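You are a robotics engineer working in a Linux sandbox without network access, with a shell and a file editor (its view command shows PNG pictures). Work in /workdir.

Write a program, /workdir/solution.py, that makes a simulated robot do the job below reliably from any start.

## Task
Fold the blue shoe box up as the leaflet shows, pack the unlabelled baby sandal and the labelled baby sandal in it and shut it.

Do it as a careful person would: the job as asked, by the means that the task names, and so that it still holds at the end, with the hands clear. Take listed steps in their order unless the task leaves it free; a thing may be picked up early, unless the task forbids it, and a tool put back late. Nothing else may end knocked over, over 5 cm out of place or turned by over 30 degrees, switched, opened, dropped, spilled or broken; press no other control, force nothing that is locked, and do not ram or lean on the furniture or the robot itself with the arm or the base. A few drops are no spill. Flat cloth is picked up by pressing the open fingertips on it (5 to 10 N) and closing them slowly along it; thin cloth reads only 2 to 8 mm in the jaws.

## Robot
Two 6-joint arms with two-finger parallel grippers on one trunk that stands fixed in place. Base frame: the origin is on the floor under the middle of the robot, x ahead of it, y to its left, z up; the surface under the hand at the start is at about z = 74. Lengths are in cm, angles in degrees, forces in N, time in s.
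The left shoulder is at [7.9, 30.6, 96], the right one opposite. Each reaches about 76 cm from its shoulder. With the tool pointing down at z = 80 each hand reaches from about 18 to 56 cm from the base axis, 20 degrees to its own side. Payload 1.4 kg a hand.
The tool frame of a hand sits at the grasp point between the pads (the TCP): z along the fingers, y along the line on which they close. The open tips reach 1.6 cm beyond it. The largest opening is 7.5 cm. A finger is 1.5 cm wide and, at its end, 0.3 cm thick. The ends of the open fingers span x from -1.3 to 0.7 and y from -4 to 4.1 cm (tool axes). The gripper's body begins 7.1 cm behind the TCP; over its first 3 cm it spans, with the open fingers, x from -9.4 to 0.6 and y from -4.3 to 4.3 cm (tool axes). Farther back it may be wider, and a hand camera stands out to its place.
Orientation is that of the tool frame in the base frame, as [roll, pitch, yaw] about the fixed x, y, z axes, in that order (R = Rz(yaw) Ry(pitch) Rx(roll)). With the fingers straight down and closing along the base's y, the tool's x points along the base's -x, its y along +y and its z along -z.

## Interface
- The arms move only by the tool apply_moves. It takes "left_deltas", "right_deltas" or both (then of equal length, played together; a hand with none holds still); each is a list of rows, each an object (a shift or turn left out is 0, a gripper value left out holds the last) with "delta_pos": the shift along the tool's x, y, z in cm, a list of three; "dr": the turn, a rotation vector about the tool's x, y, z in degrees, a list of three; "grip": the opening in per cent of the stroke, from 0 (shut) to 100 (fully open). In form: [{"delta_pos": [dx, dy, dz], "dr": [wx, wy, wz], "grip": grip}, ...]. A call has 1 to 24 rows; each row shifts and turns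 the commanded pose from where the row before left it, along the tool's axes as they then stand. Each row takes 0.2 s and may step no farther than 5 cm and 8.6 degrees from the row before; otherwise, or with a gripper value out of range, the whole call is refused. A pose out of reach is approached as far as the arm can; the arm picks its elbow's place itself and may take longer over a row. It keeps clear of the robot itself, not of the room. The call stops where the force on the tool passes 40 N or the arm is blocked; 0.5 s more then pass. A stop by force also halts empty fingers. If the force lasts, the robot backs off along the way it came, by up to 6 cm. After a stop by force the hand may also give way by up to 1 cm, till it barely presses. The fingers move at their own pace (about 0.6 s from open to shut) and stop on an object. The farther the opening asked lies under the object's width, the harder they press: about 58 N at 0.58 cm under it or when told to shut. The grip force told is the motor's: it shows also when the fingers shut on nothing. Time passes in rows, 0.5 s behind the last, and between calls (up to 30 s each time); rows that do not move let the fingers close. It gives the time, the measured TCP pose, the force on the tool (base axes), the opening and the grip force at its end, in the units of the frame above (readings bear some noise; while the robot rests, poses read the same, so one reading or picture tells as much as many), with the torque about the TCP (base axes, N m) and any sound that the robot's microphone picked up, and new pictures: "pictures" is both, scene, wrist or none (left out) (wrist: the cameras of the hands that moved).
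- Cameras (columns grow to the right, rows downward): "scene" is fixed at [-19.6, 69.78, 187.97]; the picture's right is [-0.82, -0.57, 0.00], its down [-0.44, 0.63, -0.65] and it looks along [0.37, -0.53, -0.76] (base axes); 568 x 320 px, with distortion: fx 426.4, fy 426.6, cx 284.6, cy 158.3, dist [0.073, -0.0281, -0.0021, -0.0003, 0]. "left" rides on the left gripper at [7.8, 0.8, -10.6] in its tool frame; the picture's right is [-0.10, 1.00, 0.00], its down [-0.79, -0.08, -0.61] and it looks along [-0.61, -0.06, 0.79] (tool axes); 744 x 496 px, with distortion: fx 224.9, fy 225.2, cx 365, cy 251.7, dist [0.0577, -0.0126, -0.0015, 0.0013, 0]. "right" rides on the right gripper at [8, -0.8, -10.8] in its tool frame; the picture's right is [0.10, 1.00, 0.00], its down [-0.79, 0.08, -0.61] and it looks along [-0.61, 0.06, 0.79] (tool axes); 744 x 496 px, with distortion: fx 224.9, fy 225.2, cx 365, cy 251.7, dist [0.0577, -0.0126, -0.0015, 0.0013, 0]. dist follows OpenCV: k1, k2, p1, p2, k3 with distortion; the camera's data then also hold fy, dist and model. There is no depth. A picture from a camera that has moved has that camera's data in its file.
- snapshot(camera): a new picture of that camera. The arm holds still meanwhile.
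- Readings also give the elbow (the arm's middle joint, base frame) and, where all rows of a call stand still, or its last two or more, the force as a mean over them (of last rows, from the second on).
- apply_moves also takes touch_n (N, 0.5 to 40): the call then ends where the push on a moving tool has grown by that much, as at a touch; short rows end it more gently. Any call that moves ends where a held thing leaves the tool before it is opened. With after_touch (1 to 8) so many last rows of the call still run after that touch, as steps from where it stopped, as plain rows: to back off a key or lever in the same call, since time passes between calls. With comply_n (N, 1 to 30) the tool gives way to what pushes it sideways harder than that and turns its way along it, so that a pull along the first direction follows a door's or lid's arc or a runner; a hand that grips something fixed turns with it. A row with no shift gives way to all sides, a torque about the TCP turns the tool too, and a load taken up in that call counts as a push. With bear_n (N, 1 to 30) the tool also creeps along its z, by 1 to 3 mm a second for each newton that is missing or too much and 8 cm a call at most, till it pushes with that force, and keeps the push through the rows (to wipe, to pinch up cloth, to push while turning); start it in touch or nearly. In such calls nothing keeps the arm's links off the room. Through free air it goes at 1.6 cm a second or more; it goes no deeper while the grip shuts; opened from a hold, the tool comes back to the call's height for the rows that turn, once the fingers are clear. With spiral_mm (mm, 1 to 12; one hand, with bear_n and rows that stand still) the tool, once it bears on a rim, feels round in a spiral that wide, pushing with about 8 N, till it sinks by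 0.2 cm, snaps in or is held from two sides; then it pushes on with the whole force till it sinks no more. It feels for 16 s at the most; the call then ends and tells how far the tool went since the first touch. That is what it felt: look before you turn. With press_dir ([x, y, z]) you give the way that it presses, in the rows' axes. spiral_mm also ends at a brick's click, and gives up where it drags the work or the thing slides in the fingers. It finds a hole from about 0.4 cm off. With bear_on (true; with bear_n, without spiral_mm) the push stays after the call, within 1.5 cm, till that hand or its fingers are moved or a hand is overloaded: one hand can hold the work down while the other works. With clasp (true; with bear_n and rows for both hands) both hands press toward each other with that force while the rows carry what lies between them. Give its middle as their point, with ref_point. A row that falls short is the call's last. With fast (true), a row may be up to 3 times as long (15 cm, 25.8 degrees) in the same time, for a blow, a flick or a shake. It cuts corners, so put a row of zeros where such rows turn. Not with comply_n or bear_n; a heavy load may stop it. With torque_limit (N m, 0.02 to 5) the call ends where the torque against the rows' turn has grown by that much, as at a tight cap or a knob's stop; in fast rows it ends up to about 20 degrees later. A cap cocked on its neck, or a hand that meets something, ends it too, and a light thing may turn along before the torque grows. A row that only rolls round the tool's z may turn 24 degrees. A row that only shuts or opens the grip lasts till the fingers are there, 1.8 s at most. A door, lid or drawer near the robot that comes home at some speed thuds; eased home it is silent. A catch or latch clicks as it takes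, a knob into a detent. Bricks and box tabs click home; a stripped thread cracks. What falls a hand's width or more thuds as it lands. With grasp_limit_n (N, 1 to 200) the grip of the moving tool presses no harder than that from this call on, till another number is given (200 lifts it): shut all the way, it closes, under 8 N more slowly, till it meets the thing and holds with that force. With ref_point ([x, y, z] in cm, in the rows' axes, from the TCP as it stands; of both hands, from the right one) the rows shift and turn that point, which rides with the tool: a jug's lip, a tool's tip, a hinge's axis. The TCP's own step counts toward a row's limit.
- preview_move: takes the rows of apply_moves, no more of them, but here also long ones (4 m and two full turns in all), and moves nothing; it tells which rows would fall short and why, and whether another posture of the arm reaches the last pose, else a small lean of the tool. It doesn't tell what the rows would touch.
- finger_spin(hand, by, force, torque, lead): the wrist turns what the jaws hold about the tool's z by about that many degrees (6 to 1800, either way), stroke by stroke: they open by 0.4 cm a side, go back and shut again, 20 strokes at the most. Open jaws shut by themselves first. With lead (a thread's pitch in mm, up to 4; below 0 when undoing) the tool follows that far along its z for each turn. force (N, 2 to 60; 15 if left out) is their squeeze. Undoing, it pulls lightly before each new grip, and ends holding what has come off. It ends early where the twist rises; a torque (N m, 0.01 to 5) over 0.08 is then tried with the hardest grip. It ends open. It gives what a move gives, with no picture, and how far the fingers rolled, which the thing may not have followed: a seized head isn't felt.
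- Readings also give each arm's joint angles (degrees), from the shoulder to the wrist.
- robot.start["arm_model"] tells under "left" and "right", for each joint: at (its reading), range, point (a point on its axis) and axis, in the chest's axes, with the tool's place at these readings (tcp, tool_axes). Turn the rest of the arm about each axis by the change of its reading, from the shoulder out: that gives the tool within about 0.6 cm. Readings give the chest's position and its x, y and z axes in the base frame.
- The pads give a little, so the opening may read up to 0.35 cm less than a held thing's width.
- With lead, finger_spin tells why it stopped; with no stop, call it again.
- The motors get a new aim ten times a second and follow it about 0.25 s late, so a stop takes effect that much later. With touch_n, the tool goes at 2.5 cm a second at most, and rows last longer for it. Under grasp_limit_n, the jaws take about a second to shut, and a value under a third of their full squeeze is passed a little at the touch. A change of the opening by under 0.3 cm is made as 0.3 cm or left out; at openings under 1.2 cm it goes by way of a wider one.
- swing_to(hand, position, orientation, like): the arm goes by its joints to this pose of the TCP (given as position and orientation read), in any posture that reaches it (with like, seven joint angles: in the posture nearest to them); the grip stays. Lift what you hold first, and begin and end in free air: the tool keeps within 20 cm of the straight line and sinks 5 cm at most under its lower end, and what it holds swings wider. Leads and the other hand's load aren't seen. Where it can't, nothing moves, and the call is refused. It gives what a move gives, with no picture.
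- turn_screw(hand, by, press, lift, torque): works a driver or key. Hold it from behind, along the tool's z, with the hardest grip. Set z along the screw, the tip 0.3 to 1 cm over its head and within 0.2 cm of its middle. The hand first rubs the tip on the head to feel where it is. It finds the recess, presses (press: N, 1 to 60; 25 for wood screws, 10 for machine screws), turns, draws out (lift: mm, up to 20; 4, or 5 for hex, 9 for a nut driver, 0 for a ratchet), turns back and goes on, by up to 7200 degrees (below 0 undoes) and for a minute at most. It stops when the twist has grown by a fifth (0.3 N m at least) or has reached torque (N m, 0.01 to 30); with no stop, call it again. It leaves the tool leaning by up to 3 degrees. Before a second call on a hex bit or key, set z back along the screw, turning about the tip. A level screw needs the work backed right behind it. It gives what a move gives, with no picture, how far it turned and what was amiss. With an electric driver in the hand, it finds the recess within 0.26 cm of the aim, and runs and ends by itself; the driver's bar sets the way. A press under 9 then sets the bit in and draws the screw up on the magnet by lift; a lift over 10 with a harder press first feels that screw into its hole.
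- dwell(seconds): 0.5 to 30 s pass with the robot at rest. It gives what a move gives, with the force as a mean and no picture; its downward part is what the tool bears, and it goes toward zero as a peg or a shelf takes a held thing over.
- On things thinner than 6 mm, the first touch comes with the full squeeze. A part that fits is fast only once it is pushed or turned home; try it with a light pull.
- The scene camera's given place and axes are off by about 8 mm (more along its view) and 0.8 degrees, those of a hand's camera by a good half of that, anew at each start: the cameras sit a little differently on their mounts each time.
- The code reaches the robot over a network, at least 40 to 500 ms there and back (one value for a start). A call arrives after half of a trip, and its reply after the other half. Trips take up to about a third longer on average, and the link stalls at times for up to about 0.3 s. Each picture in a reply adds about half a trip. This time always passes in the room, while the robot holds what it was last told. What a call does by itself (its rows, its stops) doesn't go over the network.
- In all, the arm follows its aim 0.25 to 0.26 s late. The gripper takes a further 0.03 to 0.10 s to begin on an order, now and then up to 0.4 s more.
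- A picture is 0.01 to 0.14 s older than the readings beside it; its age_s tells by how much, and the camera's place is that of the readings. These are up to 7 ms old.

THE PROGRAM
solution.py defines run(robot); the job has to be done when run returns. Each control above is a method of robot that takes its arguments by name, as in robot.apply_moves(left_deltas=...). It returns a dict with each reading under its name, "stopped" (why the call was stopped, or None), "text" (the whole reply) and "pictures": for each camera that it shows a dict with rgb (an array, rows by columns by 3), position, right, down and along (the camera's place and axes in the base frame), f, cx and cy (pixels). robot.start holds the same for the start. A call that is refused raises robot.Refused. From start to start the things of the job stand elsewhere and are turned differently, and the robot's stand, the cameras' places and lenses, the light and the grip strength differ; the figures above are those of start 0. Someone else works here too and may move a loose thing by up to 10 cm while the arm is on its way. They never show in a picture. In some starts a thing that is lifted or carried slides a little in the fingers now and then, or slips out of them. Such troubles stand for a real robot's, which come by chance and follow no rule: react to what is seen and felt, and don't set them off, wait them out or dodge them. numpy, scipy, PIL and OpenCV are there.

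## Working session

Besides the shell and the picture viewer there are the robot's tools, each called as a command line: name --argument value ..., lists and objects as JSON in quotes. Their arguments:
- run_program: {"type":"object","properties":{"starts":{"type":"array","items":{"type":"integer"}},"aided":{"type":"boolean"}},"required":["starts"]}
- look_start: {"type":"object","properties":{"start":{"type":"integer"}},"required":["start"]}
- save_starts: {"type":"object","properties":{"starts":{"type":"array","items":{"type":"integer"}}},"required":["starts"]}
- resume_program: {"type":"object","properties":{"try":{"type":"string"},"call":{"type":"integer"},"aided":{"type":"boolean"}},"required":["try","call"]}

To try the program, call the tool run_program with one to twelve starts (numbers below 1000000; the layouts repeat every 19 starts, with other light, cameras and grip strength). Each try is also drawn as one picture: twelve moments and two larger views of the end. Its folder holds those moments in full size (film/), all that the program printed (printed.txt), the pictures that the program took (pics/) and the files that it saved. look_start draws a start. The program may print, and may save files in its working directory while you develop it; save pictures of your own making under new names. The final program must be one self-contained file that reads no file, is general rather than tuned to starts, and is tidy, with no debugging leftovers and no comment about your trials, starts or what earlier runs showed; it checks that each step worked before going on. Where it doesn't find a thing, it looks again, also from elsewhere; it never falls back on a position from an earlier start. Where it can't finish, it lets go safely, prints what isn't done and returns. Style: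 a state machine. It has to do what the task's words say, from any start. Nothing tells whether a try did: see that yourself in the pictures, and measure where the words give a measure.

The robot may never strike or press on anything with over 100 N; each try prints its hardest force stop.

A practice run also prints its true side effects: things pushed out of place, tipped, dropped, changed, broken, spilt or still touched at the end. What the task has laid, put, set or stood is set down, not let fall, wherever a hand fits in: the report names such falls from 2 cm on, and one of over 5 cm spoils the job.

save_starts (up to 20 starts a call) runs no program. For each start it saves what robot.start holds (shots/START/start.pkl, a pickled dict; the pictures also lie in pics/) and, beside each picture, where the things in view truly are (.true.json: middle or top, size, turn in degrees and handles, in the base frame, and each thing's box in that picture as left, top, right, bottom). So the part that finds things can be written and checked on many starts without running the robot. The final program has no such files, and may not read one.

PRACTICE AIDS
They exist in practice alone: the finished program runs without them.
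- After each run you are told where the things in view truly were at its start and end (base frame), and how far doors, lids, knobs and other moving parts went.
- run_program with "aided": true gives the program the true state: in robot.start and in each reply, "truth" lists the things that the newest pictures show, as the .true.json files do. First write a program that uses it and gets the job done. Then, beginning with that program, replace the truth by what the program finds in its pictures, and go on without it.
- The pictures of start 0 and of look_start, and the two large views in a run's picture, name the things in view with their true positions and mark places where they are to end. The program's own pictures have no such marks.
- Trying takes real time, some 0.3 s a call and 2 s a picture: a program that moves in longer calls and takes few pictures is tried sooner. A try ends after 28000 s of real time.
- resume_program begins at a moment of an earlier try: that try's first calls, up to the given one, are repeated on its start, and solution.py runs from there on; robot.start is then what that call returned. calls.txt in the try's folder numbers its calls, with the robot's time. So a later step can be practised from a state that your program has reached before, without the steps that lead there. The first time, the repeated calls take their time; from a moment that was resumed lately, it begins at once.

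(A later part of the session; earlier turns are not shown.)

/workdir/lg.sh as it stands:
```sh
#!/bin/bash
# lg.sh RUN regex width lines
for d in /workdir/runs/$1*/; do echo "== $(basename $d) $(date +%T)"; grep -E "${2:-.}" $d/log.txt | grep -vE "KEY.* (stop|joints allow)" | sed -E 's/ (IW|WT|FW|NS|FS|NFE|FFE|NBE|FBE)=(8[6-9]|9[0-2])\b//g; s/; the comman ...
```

run_program --starts '[5,4,7,9]' --aided true

```text
start 5: the program ran to its end; ended at 960 s after 426 calls; force stops 0; side effects: bx box lid is still touched; picture: runs/086_start5/film.png
truly, at the start (base frame, cm): blue shoe box middle [47.9, -10.7, 74.1], turned 9.0 degrees; unlabelled baby sandal middle [31.6, 31.7, 76.6], turned 125.0 degrees; blue shoe box inside top [47.9, -10.5, 74.2], turned 9.0 degrees; labelled baby sandal middle [57.0, -44.5, 76.6], turned -97.0 degrees; folded child t-shirt middle [40.1, 60.8, 79.1], turned -90.0 degrees; blue shoe box left front ear middle [38.0, -24.2, 74.1], turned to -0.0 degrees (shut 90.0, open 0.0); blue shoe box left side middle [36.1, -12.6, 74.1], turned to -0.0 degrees (shut 90.0, open 0.0); folded child t-shirt middle [40.3, 61.5, 77.1], turned -89.0 degrees; folded child t-shirt middle [39.1, 60.9, 75.0], turned -91.0 degrees; blue shoe box front wall middle [49.9, -22.9, 74.1], turned to -0.0 degrees (shut 90.0, open 0.0); blue shoe box wall top middle [50.5, -26.5, 74.1], turned to -0.0 degrees (shut 90.0, open 0.0); blue shoe box left back ear middle [34.2, -1.1, 74.1], turned to 0.0 degrees (shut 90.0, open 0.0); blue shoe box inner wall middle [51.1, -30.0, 74.1], turned to -0.0 degrees (shut 90.0, open 0.0); blue shoe box lid flap middle [42.1, 24.7, 74.1], turned to 0.0 degrees (shut 90.0, open 0.0); blue shoe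 box back wall middle [45.9, 1.5, 74.1], turned to -0.0 degrees (shut 90.0, open 0.0); blue shoe box right front ear middle [61.6, -20.3, 74.1], turned to -0.0 degrees (shut 90.0, open 0.0)
truly, at the end (base frame, cm): blue shoe box middle [36.0, -21.3, 74.1], turned -8.0 degrees; unlabelled baby sandal middle [36.9, -17.5, 76.9], turned 81.0 degrees; blue shoe box inside top [36.0, -21.2, 74.2], turned -8.0 degrees; labelled baby sandal middle [35.2, -24.8, 76.9], turned -98.0 degrees; blue shoe box lid middle [36.9, -14.8, 89.1], turned to 16.3 degrees (shut 90.0, open 0.0); blue shoe box left lid wing middle [28.2, -16.2, 88.7], turned to 86.6 degrees (shut 90.0, open 0.0); blue shoe box lid flap middle [36.2, -20.0, 97.9], turned to 62.9 degrees (shut 90.0, open 0.0); blue shoe box left back ear middle [31.5, -11.8, 77.5], turned to 89.6 degrees (shut 90.0, open 0.0); blue shoe box back wall middle [37.2, -12.3, 77.5], turned to 90.0 degrees (shut 90.0, open 0.0); blue shoe box right lid wing middle [44.8, -18.5, 88.7], turned to 86.5 degrees (shut 90.0, open 0.0); blue shoe box wall top middle [34.8, -30.0, 80.8], turned to 85.1 degrees (shut 90.0, open 0.0); blue shoe box right back ear middle [42.9, -13.4, 77.5], turned to 89.6 degrees (shut 90.0, open 0.0); blue shoe box left side middle [27.4, -20.1, 77.5], turned to 89.0 degrees (shut 90.0, open 0.0); blue shoe box front wall middle [34.7, -30.3, 77.5], turned to 89.6 degrees (shut 90.0, open 0.0); blue shoe box inner wall middle [34.8, -29.7, 77.5], turned to 94.2 degrees (shut 90.0, open 0.0); blue shoe box right side middle [44.6, -22.5, 77.5], turned to 89.1 degrees (shut 90.0, open 0.0)
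truly, parts that move: blue shoe box left front ear turns from 90 (shut) to 0 (open) degrees: -0 at the start, -12 to 145.9 on the way, 89.6 at the end; blue shoe box left side turns from 90 (shut) to 0 (open) degrees: -0 at the start, -0 to 142.2 on the way, 89 at the end; blue shoe box front wall turns from 90 (shut) to 0 (open) degrees: -0 at the start, -1.2 to 91.5 on the way, 89.6 at the end; blue shoe box wall top turns from 90 (shut) to 0 (open) degrees: -0 at the start, -0 to 88.5 on the way, 85.1 at the end; blue shoe box left back ear turns from 90 (shut) to 0 (open) degrees: 0 at the start, -12 to 146.6 on the way, 89.6 at the end; blue shoe box inner wall turns from 90 (shut) to 0 (open) degrees: -0 at the start, -0 to 124.2 on the way, 94.2 at the end; blue shoe box lid flap turns from 90 (shut) to 0 (open) degrees: 0 at the start, -5 to 115.2 on the way, 62.9 at the end; blue shoe box back wall turns from 90 (shut) to 0 (open) degrees: -0 at the start, -0.7 to 90.4 on the way, 90 at the end
shutting the lid: the box is not where it was
shutting the lid: the box is not where it was
shutting the lid: the box is not where it was

start 4: the program ran to its end; ended at 966 s after 415 calls; force stops 0; side effects: none; picture: runs/086_start4/film.png
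truly, at the start (base frame, cm): blue shoe box middle [39.3, -14.2, 74.1], turned 29.0 degrees; unlabelled baby sandal middle [49.2, 23.1, 76.6], turned 45.0 degrees; blue shoe box inside top [39.3, -14.0, 74.2], turned 29.0 degrees; labelled baby sandal middle [56.4, -47.2, 76.6], turned 165.0 degrees; folded child t-shirt middle [40.1, 60.8, 79.1], turned -90.0 degrees; folded child t-shirt middle [40.3, 61.5, 77.1], turned -89.0 degrees; folded child t-shirt middle [39.1, 60.9, 75.0], turned -91.0 degrees; tape dispenser middle [-2.0, -73.0, 99.6], turned -160.0 degrees; blue shoe box right lid wing middle [36.7, 12.7, 74.1], turned to 0.0 degrees (shut 90.0, open 0.0); blue shoe box lid flap middle [21.8, 17.1, 74.1], turned to 0.0 degrees (shut 90.0, open 0.0); blue shoe box left front ear middle [34.6, -30.2, 74.1], turned to -0.0 degrees (shut 90.0, open 0.0); blue shoe box lid middle [27.5, 7.1, 74.1], turned to -0.0 degrees (shut 90.0, open 0.0); blue shoe box inner wall middle [48.9, -31.3, 74.1], turned to -0.0 degrees (shut 90.0, open 0.0)
truly, at the end (base frame, cm): blue shoe box middle [34.1, -18.3, 74.1], turned -22.0 degrees; unlabelled baby sandal middle [36.3, -14.8, 76.9], turned 68.0 degrees; blue shoe box inside top [34.2, -18.1, 74.2], turned -22.0 degrees; labelled baby sandal middle [33.1, -21.0, 76.9], turned 75.0 degrees; blue shoe box right back ear middle [42.8, -12.2, 77.5], turned to 88.6 degrees (shut 90.0, open 0.0); blue shoe box left back ear middle [32.2, -7.9, 77.5], turned to 87.1 degrees (shut 90.0, open 0.0); blue shoe box back wall middle [38.7, -7.1, 75.6], turned to 26.9 degrees (shut 90.0, open 0.0); blue shoe box lid middle [42.6, 2.5, 81.5], turned to 3.6 degrees (shut 90.0, open 0.0); blue shoe box right lid wing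 middle [50.0, -1.5, 84.0], turned to 86.6 degrees (shut 90.0, open 0.0); blue shoe box left lid wing middle [34.4, 4.8, 84.0], turned to 86.3 degrees (shut 90.0, open 0.0); blue shoe box right side middle [42.2, -21.5, 77.5], turned to 89.2 degrees (shut 90.0, open 0.0); blue shoe box left side middle [26.1, -15.0, 77.5], turned to 89.1 degrees (shut 90.0, open 0.0); blue shoe box lid flap middle [45.2, 9.1, 88.7], turned to 66.2 degrees (shut 90.0, open 0.0); blue shoe box wall top middle [30.8, -26.4, 80.8], turned to 85.4 degrees (shut 90.0, open 0.0); blue shoe box inner wall middle [31.0, -26.1, 77.5], turned to 93.9 degrees (shut 90.0, open 0.0); blue shoe box front wall middle [30.7, -26.7, 77.5], turned to 89.6 degrees (shut 90.0, open 0.0)
truly, parts that move: blue shoe box right lid wing turns from 90 (shut) to 0 (open) degrees: 0 at the start, 0 to 146 on the way, 86.6 at the end; blue shoe box lid flap turns from 90 (shut) to 0 (open) degrees: 0 at the start, -5.5 to 119 on the way, 66.2 at the end; blue shoe box left front ear turns from 90 (shut) to 0 (open) degrees: -0 at the start, -13.9 to 146 on the way, 89.6 at the end; blue shoe box lid turns from 90 (shut) to 0 (open) degrees: -0 at the start, -3.8 to 20.2 on the way, 3.6 at the end; blue shoe box inner wall turns from 90 (shut) to 0 (open) degrees: -0 at the start, -0 to 124.1 on the way, 93.9 at the end; blue shoe box left lid wing turns from 90 (shut) to 0 (open) degrees: -0 at the start, -0 to 145.5 on the way, 86.3 at the end; blue shoe box right back ear turns from 90 (shut) to 0 (open) degrees: 0 at the start, -28.1 to 148.7 on the way, 88.6 at the end; blue shoe box left side turns from 90 (shut) to 0 (open) degrees: -0 at the start, -0 to 143.1 on the way, 89.1 at the end
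folding the wings of the lid: the jaws missed the far wing
shutting the lid: the box is not where it was
shutting the lid: the box is not where it was

start 7: the program ran to its end; ended at 964 s after 408 calls; force stops 0; side effects: none; picture: runs/086_start7/film.png
truly, at the start (base frame, cm): blue shoe box middle [38.4, -13.8, 74.1], turned 26.0 degrees; unlabelled baby sandal middle [38.9, 36.6, 76.6], turned -106.0 degrees; blue shoe box inside top [38.3, -13.6, 74.2], turned 26.0 degrees; labelled baby sandal middle [43.3, -47.5, 76.6], turned -130.0 degrees; folded child t-shirt middle [40.1, 60.8, 79.1], turned -90.0 degrees; folded child t-shirt middle [40.3, 61.5, 77.1], turned -89.0 degrees; folded child t-shirt middle [39.1, 60.9, 75.0], turned -91.0 degrees; blue shoe box lid flap middle [22.9, 18.5, 74.1], turned to 0.0 degrees (shut 90.0, open 0.0); blue shoe box left front ear middle [32.7, -29.5, 74.1], turned to -0.0 degrees (shut 90.0, open 0.0); blue shoe box right lid wing middle [37.4, 13.2, 74.1], turned to 0.0 degrees (shut 90.0, open 0.0); blue shoe box lid middle [27.8, 8.2, 74.1], turned to -0.0 degrees (shut 90.0, open 0.0); blue shoe box inner wall middle [46.9, -31.4, 74.1], turned to -0.0 degrees (shut 90.0, open 0.0); blue shoe box left side middle [27.6, -19.0, 74.1], turned to -0.0 degrees (shut 90.0, open 0.0); blue shoe box wall top middle [45.3, -28.2, 74.1], turned to -0.0 degrees (shut 90.0, open 0.0); blue shoe box front wall middle [43.8, -25.0, 74.1], turned to -0.0 degrees (shut 90.0, open 0.0); blue shoe box left lid wing middle [17.9, 3.8, 74.1], turned to -0.0 degrees (shut 90.0, open 0.0)
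truly, at the end (base frame, cm): blue shoe box middle [37.9, -15.5, 74.1], turned -15.0 degrees; unlabelled baby sandal middle [39.0, -11.8, 76.9], turned -106.0 degrees; blue shoe box inside top [38.0, -15.3, 74.2], turned -15.0 degrees; labelled baby sandal middle [37.7, -18.9, 76.9], turned -103.0 degrees; blue shoe box left back ear middle [34.6, -5.4, 77.5], turned to 87.5 degrees (shut 90.0, open 0.0); blue shoe box right back ear middle [45.7, -8.4, 77.5], turned to 88.9 degrees (shut 90.0, open 0.0); blue shoe box lid middle [43.4, 5.6, 82.6], turned to 5.6 degrees (shut 90.0, open 0.0); blue shoe box back wall middle [40.9, -3.9, 75.8], turned to 30.7 degrees (shut 90.0, open 0.0); blue shoe box left lid wing middle [34.9, 6.5, 85.0], turned to 86.6 degrees (shut 90.0, open 0.0); blue shoe box right lid wing middle [51.2, 2.3, 85.0], turned to 85.8 degrees (shut 90.0, open 0.0); blue shoe box left side middle [29.5, -13.3, 77.5], turned to 89.0 degrees (shut 90.0, open 0.0); blue shoe box right side middle [46.3, -17.7, 77.5], turned to 89.0 degrees (shut 90.0, open 0.0); blue shoe box lid flap middle [45.0, 11.8, 90.6], turned to 64.4 degrees (shut 90.0, open 0.0); blue shoe box wall top middle [35.7, -24.0, 80.8], turned to 84.3 degrees (shut 90.0, open 0.0); blue shoe box inner wall middle [35.8, -23.7, 77.5], turned to 95.1 degrees (shut 90.0, open 0.0); blue shoe box front wall middle [35.6, -24.3, 77.5], turned to 89.6 degrees (shut 90.0, open 0.0)
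truly, parts that move: blue shoe box lid flap turns from 90 (shut) to 0 (open) degrees: 0 at the start, -4.7 to 116.2 on the way, 64.4 at the end; blue shoe box left front ear turns from 90 (shut) to 0 (open) degrees: -0 at the start, -12.1 to 145.8 on the way, 89.6 at the end; blue shoe box right lid wing turns from 90 (shut) to 0 (open) degrees: 0 at the start, 0 to 144.9 on the way, 85.8 at the end; blue shoe box lid turns from 90 (shut) to 0 (open) degrees: -0 at the start, -6.3 to 23.9 on the way, 5.6 at the end; blue shoe box inner wall turns from 90 (shut) to 0 (open) degrees: -0 at the start, -0.1 to 124.3 on the way, 95.1 at the end; blue shoe box left side turns from 90 (shut) to 0 (open) degrees: -0 at the start, -0 to 142.3 on the way, 89 at the end; blue shoe box wall top turns from 90 (shut) to 0 (open) degrees: -0 at the start, -0 to 88 on the way, 84.3 at the end; blue shoe box front wall turns from 90 (shut) to 0 (open) degrees: -0 at the start, -0.5 to 92.7 on the way, 89.6 at the end
shutting the lid: the box is not where it was
shutting the lid: the box is not where it was
shutting the lid: the box is not where it was

start 9: the program ran to its end; ended at 905 s after 386 calls; force stops 0; side effects: none; picture: runs/086_start9/film.png
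truly, at the start (base frame, cm): blue shoe box middle [36.5, -21.4, 74.1], turned -8.0 degrees; unlabelled baby sandal middle [51.8, 28.2, 76.6], turned -34.0 degrees; blue shoe box inside top [36.5, -21.2, 74.2], turned -8.0 degrees; labelled baby sandal middle [42.1, -57.1, 76.6], turned 109.0 degrees; blue shoe box front wall middle [34.8, -33.7, 74.1], turned to -0.0 degrees (shut 90.0, open 0.0); blue shoe box wall top middle [34.3, -37.2, 74.1], turned to -0.0 degrees (shut 90.0, open 0.0); blue shoe box inner wall middle [33.8, -40.8, 74.1], turned to -0.0 degrees (shut 90.0, open 0.0); blue shoe box left front ear middle [23.1, -31.3, 74.1], turned to -0.0 degrees (shut 90.0, open 0.0); blue shoe box right front ear middle [46.7, -34.6, 74.1], turned to -0.0 degrees (shut 90.0, open 0.0); blue shoe box left side middle [24.7, -19.7, 74.1], turned to -0.0 degrees (shut 90.0, open 0.0); folded child t-shirt middle [35.1, 55.8, 79.1], turned -90.0 degrees; blue shoe box right side middle [48.4, -23.0, 74.1], turned to -0.0 degrees (shut 90.0, open 0.0); folded child t-shirt middle [35.3, 56.5, 77.1], turned -89.0 degrees; folded child t-shirt middle [34.1, 55.9, 75.0], turned -91.0 degrees; blue shoe box back wall middle [38.2, -9.1, 74.1], turned to -0.0 degrees (shut 90.0, open 0.0); blue shoe box left back ear middle [26.3, -8.1, 74.1], turned to 0.0 degrees (shut 90.0, open 0.0)
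truly, at the end (base frame, cm): blue shoe box middle [35.8, -17.3, 74.1], turned -18.0 degrees; unlabelled baby sandal middle [37.2, -13.9, 76.9], turned -109.0 degrees; blue shoe box inside top [35.8, -17.2, 74.2], turned -18.0 degrees; labelled baby sandal middle [35.1, -20.9, 76.9], turned 71.0 degrees; blue shoe box right back ear middle [44.0, -10.6, 77.5], turned to 86.3 degrees (shut 90.0, open 0.0); blue shoe box left back ear middle [33.1, -7.1, 77.5], turned to 87.4 degrees (shut 90.0, open 0.0); blue shoe box back wall middle [39.5, -6.0, 75.8], turned to 31.0 degrees (shut 90.0, open 0.0); blue shoe box lid middle [42.6, 3.4, 82.5], turned to 4.0 degrees (shut 90.0, open 0.0); blue shoe box right lid wing middle [50.2, -0.3, 84.9], turned to 86.9 degrees (shut 90.0, open 0.0); blue shoe box left lid wing middle [34.3, 4.9, 84.9], turned to 86.6 degrees (shut 90.0, open 0.0); blue shoe box right side middle [44.0, -20.0, 77.5], turned to 89.2 degrees (shut 90.0, open 0.0); blue shoe box left side middle [27.6, -14.6, 77.5], turned to 89.2 degrees (shut 90.0, open 0.0); blue shoe box lid flap middle [44.7, 9.7, 90.3], turned to 64.8 degrees (shut 90.0, open 0.0); blue shoe box wall top middle [33.0, -25.7, 80.8], turned to 87.2 degrees (shut 90.0, open 0.0); blue shoe box inner wall middle [33.2, -25.4, 77.5], turned to 92.2 degrees (shut 90.0, open 0.0); blue shoe box front wall middle [33.0, -26.0, 77.5], turned to 89.6 degrees (shut 90.0, open 0.0)
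truly, parts that move: blue shoe box front wall turns from 90 (shut) to 0 (open) degrees: -0 at the start, -1.3 to 91.4 on the way, 89.6 at the end; blue shoe box wall top turns from 90 (shut) to 0 (open) degrees: -0 at the start, -0 to 90.3 on the way, 87.2 at the end; blue shoe box inner wall turns from 90 (shut) to 0 (open) degrees: -0 at the start, -0 to 123.8 on the way, 92.2 at the end; blue shoe box left front ear turns from 90 (shut) to 0 (open) degrees: -0 at the start, -17.9 to 147 on the way, 89.6 at the end; blue shoe box right front ear turns from 90 (shut) to 0 (open) degrees: -0 at the start, -30.5 to 141.1 on the way, 89.6 at the end; blue shoe box left side turns from 90 (shut) to 0 (open) degrees: -0 at the start, -0 to 144.3 on the way, 89.2 at the end; blue shoe box right side turns from 90 (shut) to 0 (open) degrees: -0 at the start, -0 to 149.2 on the way, 89.2 at the end; blue shoe box back wall turns from 90 (shut) to 0 (open) degrees: -0 at the start, -0 to 90.4 on the way, 31 at the end
shutting the lid: the box is not where it was
shutting the lid: the box is not where it was
shutting the lid: the box is not where it was
```

```bash
cd /workdir && ./lg.sh 086 'TROUB|STOP|KEY|BAD|END|HALT|EXC|back up|upright|## half.* l |lowered|tucked' 190 30
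```

```text
== 086_start4 12:36:35
!! STOP 576.8 stopped in row 2 (right hand): the held thing left the tool [] roll_front:1337<front:1756
!! STOP 578.2 stopped in row 3 (right hand): the held thing left the tool [] roll_front:1337<front:1756
!! STOP 586.4 stopped in row 5 (right hand): the held thing left the tool [] lock_front:1353<front:1760
!! STOP 587.8 stopped in row 3 (right hand): the held thing left the tool [] lock_front:1353<front:1760
!! KEY 603.9 heard click, click lock_front:1359
## back up 657.7 l (-2.2 7.2 27.3) lag (-0.3 -0.4 0.7) w 0.16 (38.7 -12.9 -8.0 3.0) FL=-5 L=6 BW=89
## TROUBLE WINGS: the jaws missed the far wing 678.4 (40.5 -18.8 21.0 23.0) L=-2 BW=24
## upright 925.6 l (-4.1 9.3 20.5) lag (0.1 -0.2 0.2) w 0.0 (38.0 -10.7 -32.0 0.0) FWi=87 FL=67 L=6 IW=94 NW=86 BW=84
## half 927.9 l (-4.0 6.4 11.2) lag (0 -1.0 0.3) w 0.0 (37.9 -10.8 -31.0 0.0) FWi=87 FL=66 L=20 IW=94 NW=86 BW=90
## lowered 931.5 l (-3.9 0.6 13.8) lag (-0.1 -0.1 -0.1) w 0.0 (34.8 -17.0 -24.0 0.0) FWi=87 FL=66 L=11 IW=94 NW=86 BW=86
look 60 r 931.5 111/249 e1.0 BAD  | dA FWi=6 L=41 WT=4 BW=4 (34.8 -17.0 -24.0 0.0)
## TROUBLE SHUT: the box is not where it was 931.5 (34.8 -17.0 -24.0 0.0) FWi=87 FL=66 L=11 IW=94 NW=86 BW=86
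look 61 r 946.2 264/147 e0.9 BAD 1.21(42.0 -2.0 -24.3) 1.21(46.0 4.0 -30.3) | dA FWi=7 L=75 WT=12 NBE=5 BW=48 (34.1 -18.3 -22.0 0.0)
look 63 r 965.2 106/174 e1.3 BAD  | dA FWi=6 L=85 WT=5 NBE=5 BW=43 (34.1 -18.3 -22.0 0.0)
## TROUBLE SHUT: the box is not where it was 965.2 (34.1 -18.3 -22.0 0.0) FWi=87 FL=66 L=4 IW=94 NW=86 WT=85 BW=27
HALT 965.2 FWi=87 FL=66 L=4 IW=94 NW=86 WT=85 BW=27
== 086_start5 12:36:35
!! STOP 586.8 stopped in row 2 (right hand): the held thing left the tool [] roll_front:1337<front:1756
!! STOP 593.5 stopped in row 5 (right hand): the held thing left the tool [] lock_front:1353<front:1760
!! KEY 611.5 heard click, click lock_front:1357
## back up 660.9 l (-2.5 7.6 27.6) lag (0 -0.8 0.4) w 0.15 (39.9 -12.1 -4.0 2.0) FL=-5 BW=88 L=7
## upright 871.8 l (-3.8 9.0 20.6) lag (-0.3 0.2 0.0) w 0.0 (39.8 -9.1 -29.0 0.0) WT=85 IW=94 FL=65 BW=28 NW=87 L=5 FWi=87
## half 874.0 l (-3.8 6.2 11.2) lag (-0.2 -0.8 0.4) w 0.0 (39.7 -9.2 -28.0 0.0) WT=85 IW=94 FL=65 BW=90 NW=87 L=29 FWi=86
## lowered 877.4 l (-3.7 0.5 13.9) lag (-0.4 0.0 -0.2) w 0.0 (37.2 -15.5 -18.0 0.0) WT=85 IW=94 FL=64 BW=86 NW=87 L=15 FWi=86
look 59 r 877.4 51/198 e0.8 BAD  | dA WT=5 IW=-4 L=37 FWi=5 (37.2 -15.5 -18.0 0.0)
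## TROUBLE SHUT: the box is not where it was 877.4 (37.2 -15.5 -18.0 0.0) WT=85 IW=94 FL=64 BW=86 NW=87 L=15 FWi=86
look 60 r 892.0 158/122 e1.1 BAD 0.62(36.0 -14.0 -72.1) 0.61(44.0 0.0 -30.1) | dA NFE=9 WT=8 NBE=5 BW=62 NW=5 L=31 FWi=5 (37.1 -15.7 -18.0 0.0)
look 62 r 909.5 41/100 e1.3 BAD  | dA WT=5 NBE=5 IW=-4 BW=49 L=33 FWi=5 (37.1 -15.7 -18.0 0.0)
## TROUBLE SHUT: the box is not where it was 909.5 (37.1 -15.7 -18.0 0.0) WT=85 IW=94 FL=64 BW=32 NW=87 L=8 FWi=86
look 63 r 922.4 208/172 e1.1 BAD 0.61(40.0 -8.0 -19.3) 0.59(44.0 0.0 -31.3) | dA WT=7 NBE=5 BW=-21 L=10 FWi=5 (37.1 -15.7 -18.0 0.0)
## upright 954.2 l (-4.1 7.3 20.8) lag (0.1 -0.4 -0.3) w 0.0 (37.1 -15.7 -18.0 0.0) WT=85 IW=94 FL=64 BW=84 NW=87 L=16 FWi=86
## half 956.4 l (-4.0 6.2 11.4) lag (-0.1 -0.8 0.1) w 0.0 (37.0 -16.2 -17.0 0.0) WT=85 IW=94 FL=63 BW=90 NW=87 L=25 FWi=86
## lowered 959.8 l (-4.2 0.8 14.0) lag (0.1 -0.2 -0.3) w 0.0 (36.0 -21.3 -8.0 0.0) WT=85 IW=94 FL=63 BW=90 NW=87 L=16 FWi=86
look 67 r 959.8 89/174 e1.0 BAD  | dA WT=5 IW=-4 FL=4 L=36 FWi=5 (36.0 -21.3 -8.0 0.0)
## TROUBLE SHUT: the box is not where it was 959.8 (36.0 -21.3 -8.0 0.0) WT=85 IW=94 FL=63 BW=90 NW=87 L=16 FWi=86
HALT 959.8 WT=85 IW=94 FL=63 BW=90 NW=87 L=16 FWi=86
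== 086_start7 12:36:35
!! STOP 603.1 stopped in row 3 (right hand): the held thing left the tool [] lock_front:1352<front:1760
!! KEY 623.5 heard click, click lock_front:1357
## back up 674.0 l (-2.2 7.5 27.5) lag (-0.3 -0.6 0.5) w 0.17 (41.3 -10.9 -4.0 2.0) FL=-5 L=6 BW=88
## upright 891.2 l (-4.1 9.4 20.1) lag (0.1 -0.2 0.6) w 0.0 (41.0 -8.1 -28.0 0.0) FL=66 FWi=86 L=5 IW=95 WT=84 NW=87 BW=29
## half 893.5 l (-4.1 6.4 11.0) lag (0.0 -1.0 0.5) w 0.0 (40.8 -8.5 -26.0 0.0) FL=66 FWi=86 L=24 IW=95 WT=84 NW=87 BW=90
## lowered 897.0 l (-4.0 0.6 13.4) lag (0 -0.2 0.3) w 0.0 (38.3 -14.8 -16.0 0.0) FL=64 FWi=86 L=14 IW=95 WT=84 NW=87 BW=86
look 57 r 897.0 88/151 e1.3 BAD  | dA FL=5 FWi=4 L=38 IW=-5 WT=6 BW=4 (38.3 -14.8 -16.0 0.0)
## TROUBLE SHUT: the box is not where it was 897.0 (38.3 -14.8 -16.0 0.0) FL=64 FWi=86 L=14 IW=95 WT=84 NW=87 BW=86
look 58 r 912.1 252/224 e1.0 BAD 1.46(44.0 2.0 -24.5) 1.46(44.0 2.0 -30.5) | dA FL=5 FWi=4 L=56 WT=11 NBE=6 BW=54 FS=7 FBE=4 (37.9 -15.5 -15.0 0.0)
look 60 r 930.0 42/171 e1.4 BAD  | dA FL=5 FWi=4 L=52 IW=-5 WT=6 NBE=6 BW=41 FBE=4 (37.9 -15.5 -15.0 0.0)
## TROUBLE SHUT: the box is not where it was 930.0 (37.9 -15.5 -15.0 0.0) FL=64 FWi=86 L=6 IW=95 WT=84 NW=87 BW=31
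look 61 r 943.7 238/184 e1.2 BAD 1.45(44.0 2.0 -23.6) 1.44(44.0 2.0 -29.6) | dA FWi=4 L=79 WT=9 FW=5 NBE=6 BW=61 FS=9 FBE=4 (37.9 -15.5 -15.0 0.0)
look 63 r 963.2 42/183 e1.4 BAD  | dA FL=5 FWi=4 L=48 IW=-5 WT=6 NBE=6 BW=45 FBE=4 (37.9 -15.5 -15.0 0.0)
## TROUBLE SHUT: the box is not where it was 963.2 (37.9 -15.5 -15.0 0.0) FL=64 FWi=86 L=6 IW=95 WT=84 NW=87 BW=31
HALT 963.2 FL=64 FWi=86 L=6 IW=95 WT=84 NW=87 BW=31
== 086_start9 12:36:35
!! STOP 539.4 stopped in row 3 (right hand): the held thing left the tool [] lock_front:1352<front:1760
!! STOP 544.4 stopped in row 4 (right hand): the held thing left the tool [] lock_front:1353<front:1760
!! KEY 560.2 heard click, click lock_front:1359
## back up 615.2 l (-2.3 7.4 27.4) lag (-0.2 -0.6 0.6) w 0.17 (39.8 -12.3 -6.0 2.0) BW=88 FL=-5 L=6
## upright 833.8 l (-4.1 9.4 20.5) lag (0.0 -0.1 0.2) w 0.0 (39.3 -9.7 -29.0 0.0) BW=29 FL=66 L=5 NW=87 FWi=87
## half 836.1 l (-3.9 6.2 11.3) lag (-0.1 -0.8 0.3) w 0.0 (39.1 -9.9 -28.0 0.0) BW=90 FL=66 L=20 NW=87 FWi=87
## lowered 839.6 l (-3.9 0.5 13.9) lag (-0.2 0 -0.2) w 0.0 (36.3 -16.0 -20.0 0.0) BW=86 FL=65 L=11 NW=87 FWi=87
look 54 r 839.6 89/247 e1.0 BAD  | dA L=41 (36.3 -16.0 -20.0 0.0)
## TROUBLE SHUT: the box is not where it was 839.6 (36.3 -16.0 -20.0 0.0) BW=86 FL=65 L=11 NW=87 FWi=87
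look 55 r 854.9 244/206 e1.1 BAD 1.42(44.0 -2.0 -29.9) 1.40(44.0 -2.0 -35.9) | dA WT=5 NFE=-4 FS=4 BW=45 NBE=5 L=58 NW=4 (35.8 -17.3 -18.0 0.0)
look 57 r 872.3 109/196 e1.2 BAD  | dA BW=49 NBE=5 L=44 (35.8 -17.3 -18.0 0.0)
## TROUBLE SHUT: the box is not where it was 872.3 (35.8 -17.3 -18.0 0.0) BW=31 FL=65 L=4 NW=87 FWi=87
look 58 r 886.2 240/208 e1.1 BAD 1.40(44.0 -2.0 -30.5) 1.39(44.0 -2.0 -36.5) | dA WT=5 FS=4 BW=45 NBE=5 L=57 (35.8 -17.3 -18.0 0.0)
look 60 r 904.3 85/166 e1.0 BAD  | dA BW=43 NBE=5 L=80 (35.8 -17.3 -18.0 0.0)
## TROUBLE SHUT: the box is not where it was 904.3 (35.8 -17.3 -18.0 0.0) BW=31 FL=65 L=4 NW=87 FWi=87
HALT 904.3 BW=31 FL=65 L=4 NW=87 FWi=87
```

```bash
cd /workdir && f(){ sed -E 's/ (NS|FS|NBE|FBE|NFE|FFE|FW|IW|WT|NW|FWi)=-?[0-9]+//g; s/-0\.0\b/0/g' | cut -c1-210; }; for s in 4 5 9; do echo == $s; sed -n '/CHECKPOINT shut/,$p' runs/086_start$s/log.txt | grep look | f | head -8; done; sed -n '/CHECKPOINT wings/,/CHECKPOINT flap/p' runs/086_start4/log.txt | f | head -16; sed -n 1,150p s/d_fit.py
```

```text
== 4
look 58 r 913.2 207/27 e1.0   | dA BW=-7 box (38.7 -10.0 -30.4) err (0.4 0.2 1.6)
look 59 l 918.1 389/13 e0.7  BW=23 | dA box (39.1 -9.1 -30.3) err (0.8 1.1 1.7)
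look 60 r 931.5 111/249 e1.0 BAD  | dA L=41 BW=4 (34.8 -17.0 -24.0 0.0)
   at require:23 < look:1013 < tuck_flap:1450 < shut:1848 < work:1891
look 61 r 946.2 264/147 e0.9 BAD 1.21(42.0 -2.0 -24.3) 1.21(46.0 4.0 -30.3) | dA L=75 BW=48 (34.1 -18.3 -22.0 0.0)
look 62 r 955.4 279/132 e1.1  1.62(42.0 0.0 -30.3) 1.61(44.0 4.0 -24.3) | dA L=85 BW=43 box (42.1 1.2 -20.4) err (8.0 19.5 1.6)
look 63 r 965.2 106/174 e1.3 BAD  | dA L=85 BW=43 (34.1 -18.3 -22.0 0.0)
   at require:23 < look:1013 < lower_lid:1423 < shut:1847 < work:1891
== 5
look 57 r 859.4 189/21 e1.1   | dA box (39.4 -9.5 -30.0) err (-0.5 -0.7 -1.0)
look 58 l 864.4 385/17 e0.7  BW=27 | dA box (39.6 -9.1 -30.1) err (-0.3 -0.3 -1.1)
look 59 r 877.4 51/198 e0.8 BAD  | dA L=37 (37.2 -15.5 -18.0 0.0)
   at require:23 < look:1013 < tuck_flap:1450 < shut:1848 < work:1891
look 60 r 892.0 158/122 e1.1 BAD 0.62(36.0 -14.0 -72.1) 0.61(44.0 0.0 -30.1) | dA BW=62 L=31 (37.1 -15.7 -18.0 0.0)
look 61 r 900.5 221/85 e1.2  0.98(44.0 0.0 -30.1) 0.97(44.0 0.0 -24.1) | dA BW=49 L=33 box (41.9 -0.5 -19.3) err (4.8 15.2 -1.3)
look 62 r 909.5 41/100 e1.3 BAD  | dA BW=49 L=33 (37.1 -15.7 -18.0 0.0)
   at require:23 < look:1013 < lower_lid:1423 < shut:1847 < work:1891
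== 9
look 52 r 820.9 222/26 e1.0   | dA BW=-5 box (39.1 -9.7 -30.1) err (-0.5 -0.5 -0.1)
look 53 l 826.2 405/15 e0.8  BW=29 | dA box (39.5 -8.9 -29.9) err (-0.1 0.3 0.1)
look 54 r 839.6 89/247 e1.0 BAD  | dA L=41 (36.3 -16.0 -20.0 0.0)
   at require:23 < look:1013 < tuck_flap:1450 < shut:1848 < work:1891
look 55 r 854.9 244/206 e1.1 BAD 1.42(44.0 -2.0 -29.9) 1.40(44.0 -2.0 -35.9) | dA BW=45 L=58 (35.8 -17.3 -18.0 0.0)
look 56 r 863.4 246/120 e1.1  1.82(42.0 0.0 -29.9) 1.81(42.0 0.0 -23.9) | dA BW=49 L=44 box (42.6 1.9 -18.5) err (6.8 19.2 -0.5)
look 57 r 872.3 109/196 e1.2 BAD  | dA BW=49 L=44 (35.8 -17.3 -18.0 0.0)
   at require:23 < look:1013 < lower_lid:1423 < shut:1847 < work:1891
CHECKPOINT wings13 665.6 
## turned 671.6 r (0.0 -10.4 3.4) lag (0 -0.7 -2.5) w 0.73 (40.5 -18.8 21.0 24.0) L=-2 BW=24
look 38 l 674.0 279/52 e0.9   | dA box (40.9 -16.3 21.9) err (0.4 2.5 0.9)
## pinched 678.4 l (12.3 19.3 24.9) lag (-0.1 -0.6 -1.0) w 0.0 (40.5 -18.8 21.0 23.0) L=-2 BW=24
## TROUBLE WINGS: the jaws missed the far wing 678.4 (40.5 -18.8 21.0 23.0) L=-2 BW=24
   at require:23 < pinch:1264 < take:1275 < swing_by:1300 < wings:1798
## turned 687.9 r (-0.1 -8.7 3.6) lag (-0.4 0.3 -2.0) w 0.73 (40.3 -18.1 20.0 0.0) L=-2 BW=25
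CHECKPOINT wings14 692.4 lost
look 39 r 695.3 355/25 e0.7  1.63(40.0 -18.0 22.0) 1.60(42.0 -18.0 28.0) | dA L=5 BW=-4 box (41.4 -17.4 21.8) err (1.1 0.7 1.8)
look 40 r 704.5 316/18 e0.9   | dA L=5 BW=-4 box (41.4 -17.3 22.2) err (1.1 0.8 2.2)
## turned 711.1 r (0.1 -10.5 3.5) lag (-0.1 -0.5 -2.6) w 0.73 (40.7 -19.0 20.0 23.0) L=-2 BW=25
look 41 l 713.5 328/64 e0.8   | dA BW=-5 box (41.3 -17.1 21.5) err (0.6 1.9 1.5)
## pinched 717.9 l (12.2 20.6 22.1) lag (0 0.1 0.2) w 0.16 (40.7 -19.0 20.0 23.0) L=-4 BW=28
## bent 735.0 l (5.1 19.0 23.9) lag (-0.2 0 -0.1) w 0.16 (40.8 -18.8 20.0 24.0) BW=24
look 42 l 748.2 362/50 e0.8   | dA BW=-5 box (41.4 -16.9 22.6) err (0.7 2.0 2.6)
## pinched 752.5 l (-12.2 20.2 22.9) lag (0.0 0.1 -0.3) w 0.16 (40.7 -18.9 20.0 24.0) BW=28

# ---------------------------------------------------------------- seeing the box

class View:
    """A picture with its camera and what its colours show."""

    def __init__(self, rgb, camera):
        self.rgb, self.camera = rgb, camera
        red, green, blue = np.moveaxis(rgb.astype(np.float32), 2, 0)
        self.plain = blue - red
        self.ratio = self.plain / (blue + red + 12)
        self.green = (green > 1.04 * red + 2) & (green > 1.3 * blue + 3)
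        self.lime = self.green & (green > 1.8 * blue + 8)
        self.table = (self.plain < -14 - 0.05 * (blue + red)) & ~self.green
        self.filled = cv2.morphologyEx(cv2.GaussianBlur(self.ratio, (0, 0), 0.8), cv2.MORPH_CLOSE,
                                       cv2.getStructuringElement(cv2.MORPH_ELLIPSE, (9, 9)))
        self.stripes = cv2.GaussianBlur((self.filled - self.ratio) * (self.filled > 0.2), (0, 0), 1.3)
        rows, columns = np.indices(red.shape)
        gripper = (rows > 215) & (abs(columns - camera.lens[2]) < rows - 140)
        self.ground = np.float32((self.filled < 0.16) & (self.table | ~gripper | (red > 105)))
        card = (self.filled > 0.25) & ((green < 0.78 * blue + 3) | (self.ratio < 0.25))
        self.votes = np.select([card, self.green, self.table, red > 90], np.float32([1, 0, -1, -0.4]))

    def at(self, image, points):
        """The image's values where it shows these points, 0 where it does not."""
        values = sample(image.astype(np.float32), self.camera.project(points))
        return np.nan_to_num(values) * ((points - self.camera.p) @ self.camera.R[:, 2] > 3)


def sample(image, pixels):
    pixels = pixels.astype(np.float32)
    return cv2.remap(image, pixels[..., 0], pixels[..., 1], cv2.INTER_LINEAR,
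                     borderMode=cv2.BORDER_CONSTANT, borderValue=np.nan)


def nearest_card(frames, origin, rays):
    return np.min([PANELS[name].distances(frame, origin, rays)
                   for name, frame in frames.items()], 0)


def rim_points(camera, name, frame):
    """A panel's rim, the way across it in the picture and whether a raised cut face shows."""
    (p, R), panel = frame, PANELS[name]
    points, outs = p + panel.rim @ R.T, panel.rim_normals @ R.T
    rays = points - camera.p
    across = np.cross(rays, np.cross(outs, R[:, 2]))
    across *= (np.sign((across * outs).sum(1)) / (np.linalg.norm(across, axis=1) + 1e-9))[:, None]
    faces = (rays * outs).sum(1) < -0.3 * np.linalg.norm(rays, axis=1)
    return points, across, faces & CUT_RIMS[name] & (points[:, 2] > 1), np.full(len(rays), name)


def image_normals(camera, points, across):
    along = camera.project(points + 0.01 * np.cross(across, points - camera.p) / 20)
    pixels = camera.project(points)
    normals = (along - pixels)[:, ::-1] * vec(1, -1)
    normals /= np.linalg.norm(normals, axis=1, keepdims=True) + 1e-12
    sense = np.sign(((camera.project(points + 0.01 * across) - pixels) * normals).sum(1))
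    return pixels, normals * sense[:, None]


def visible_edges(camera, frames):
    """Points on the outline, and on cut edges before other card: which are which, and whose."""
    rims = [rim_points(camera, name, frame) for name, frame in frames.items()]
    points, across, cut, owners = (np.concatenate(part) for part in zip(*rims))
    rays = points - camera.p
    beside = rays + across * 0.02 * np.linalg.norm(rays, axis=1, keepdims=True)
    outline = np.isinf(nearest_card(frames, camera.p, beside))
    cut &= nearest_card(frames, camera.p, rays) > 0.97
    keep = (outline | cut) & (rays @ camera.R[:, 2] > 3)
    points = points + across * (outline * CARD / 2)[:, None]
    return points[keep], across[keep], outline[keep], owners[keep]


def find_edges(view, pixels, normals, outline, reach):
    """How far along each normal the blue ends or a cut edge crosses it, and whether it does."""
    steps, gap = np.arange(-reach - 4, reach + 4.01, 0.5), 6
    scan = pixels[:, None] + steps[:, None] * normals[:, None]
    plain, filled, ground, stripes = (sample(level, scan) for level in
                                      (view.plain, view.filled, view.ground, view.stripes))
    drop = plain[:, gap - 2:-gap - 2] - plain[:, gap + 2:2 - gap]
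    drop *= (filled[:, :-2 * gap] > 0.25) & (ground[:, 2 * gap:] > 0.5)
    strength = np.nan_to_num(np.where(outline[:, None], drop, 80 * stripes[:, gap:-gap]))
    strength *= np.exp(-0.5 * (steps[gap:-gap] / (0.8 * reach)) ** 2)
    best, rows = strength.argmax(1), np.arange(len(drop))
    window = plain[rows[:, None], best[:, None] + np.arange(2 * gap + 1)]
    share = np.clip((window - window[:, -1:]) / (window[:, :1] - window[:, -1:] + 1e-6), 0, 1)
    offsets = steps[best] + 0.5 * np.where(outline, share.sum(1) - 0.5, gap)
    return offsets, (strength[rows, best] > 8) & np.isfinite(offsets)


NEAR_REACHES, FAR_REACHES = (20, 14, 8, 5, 3, 3), (40, 30, 20, 14, 8, 5, 3, 3)


def score_of(fit):
    return fit.score


class Fit:
    """Camera pose and hinge angles that lay the box's edges on a picture.

    The camera is in the box frame; `spread` is the covariance of its shift and turn, and
    `slack` tells how far each hinge may be from its given angle.
    """

    def __init__(self, view, camera, angles, spread, slack, reaches):
        prior = np.diag([0] * 6 + [slack.get(name, 0.3) ** -2 for name in HINGES])
        prior[:6, :6] = np.linalg.inv(spread)
        self.change, self.score, self.good = np.zeros(len(prior)), -np.inf, False
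        for reach in (*reaches, None):
            self.camera = camera.moved(self.change)
            self.angles = {name: angles[name] + more for name, more in zip(HINGES, self.change[6:])}
            if reach:
                self.refine(view, prior, reach)

    def refine(self, view, prior, reach):
        camera, frames = self.camera, panel_frames(self.angles)
        points, across, outline, owners = visible_edges(camera, frames)
        if not len(points):
            return
        pixels, normals = image_normals(camera, points, across)
        offsets, found = find_edges(view, pixels, normals, outline, reach)
        inside, outside = sample(view.votes, pixels + normals * vec(-4, 4)[:, None, None])
        wrong = (~found & np.where(outline, (inside < -0.3) | (outside > 0.5),
                                   inside * outside > 0.5)).sum()
        self.score, self.good = -np.inf, found.sum() > max(40, 2 * wrong)
        self.count, self.wrong = found.sum(), wrong  # dev
        if found.sum() < 10:
            return
        points, pixels, normals = points[found], pixels[found], normals[found]
        offsets, owners = offsets[found], owners[found]
        slope = np.column_stack([((camera.project(points + 1e-3 * e) - pixels) * normals).sum(1)
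                                 for e in np.eye(3)]) / 1e-3
        columns = [-slope, -np.radians(np.cross(points - camera.p, slope))]
        for name in HINGES:
            (p, R), panel = frames[name], PANELS[name]
            motion = np.radians(np.cross(R @ panel.axis, points - p - R @ panel.hinge))
            columns.append((motion * slope).sum(1)
                           * np.isin(owners, [n for n in PANELS if carries(name, n)]))
        jacobian, scale, step = np.column_stack(columns), max(reach / 5, 0.6), 0 * self.change
        for _ in range(4):
            misses = jacobian @ step - offsets
            weights = 1 / (scale ** 2 + misses ** 2)
            self.sureness = jacobian.T @ (jacobian * weights[:, None]) + prior
            step = step - np.linalg.solve(self.sureness, jacobian.T @ (weights * misses)
                                          + prior @ (self.change + step))
        self.change = self.change + step
        squares = np.minimum((jacobian @ step - offsets) ** 2, 4)
        self.error = np.sqrt(squares.mean())  # dev
        self.score = (1 - squares / 4).sum() - wrong - self.change @ prior @ self.change / 2
```

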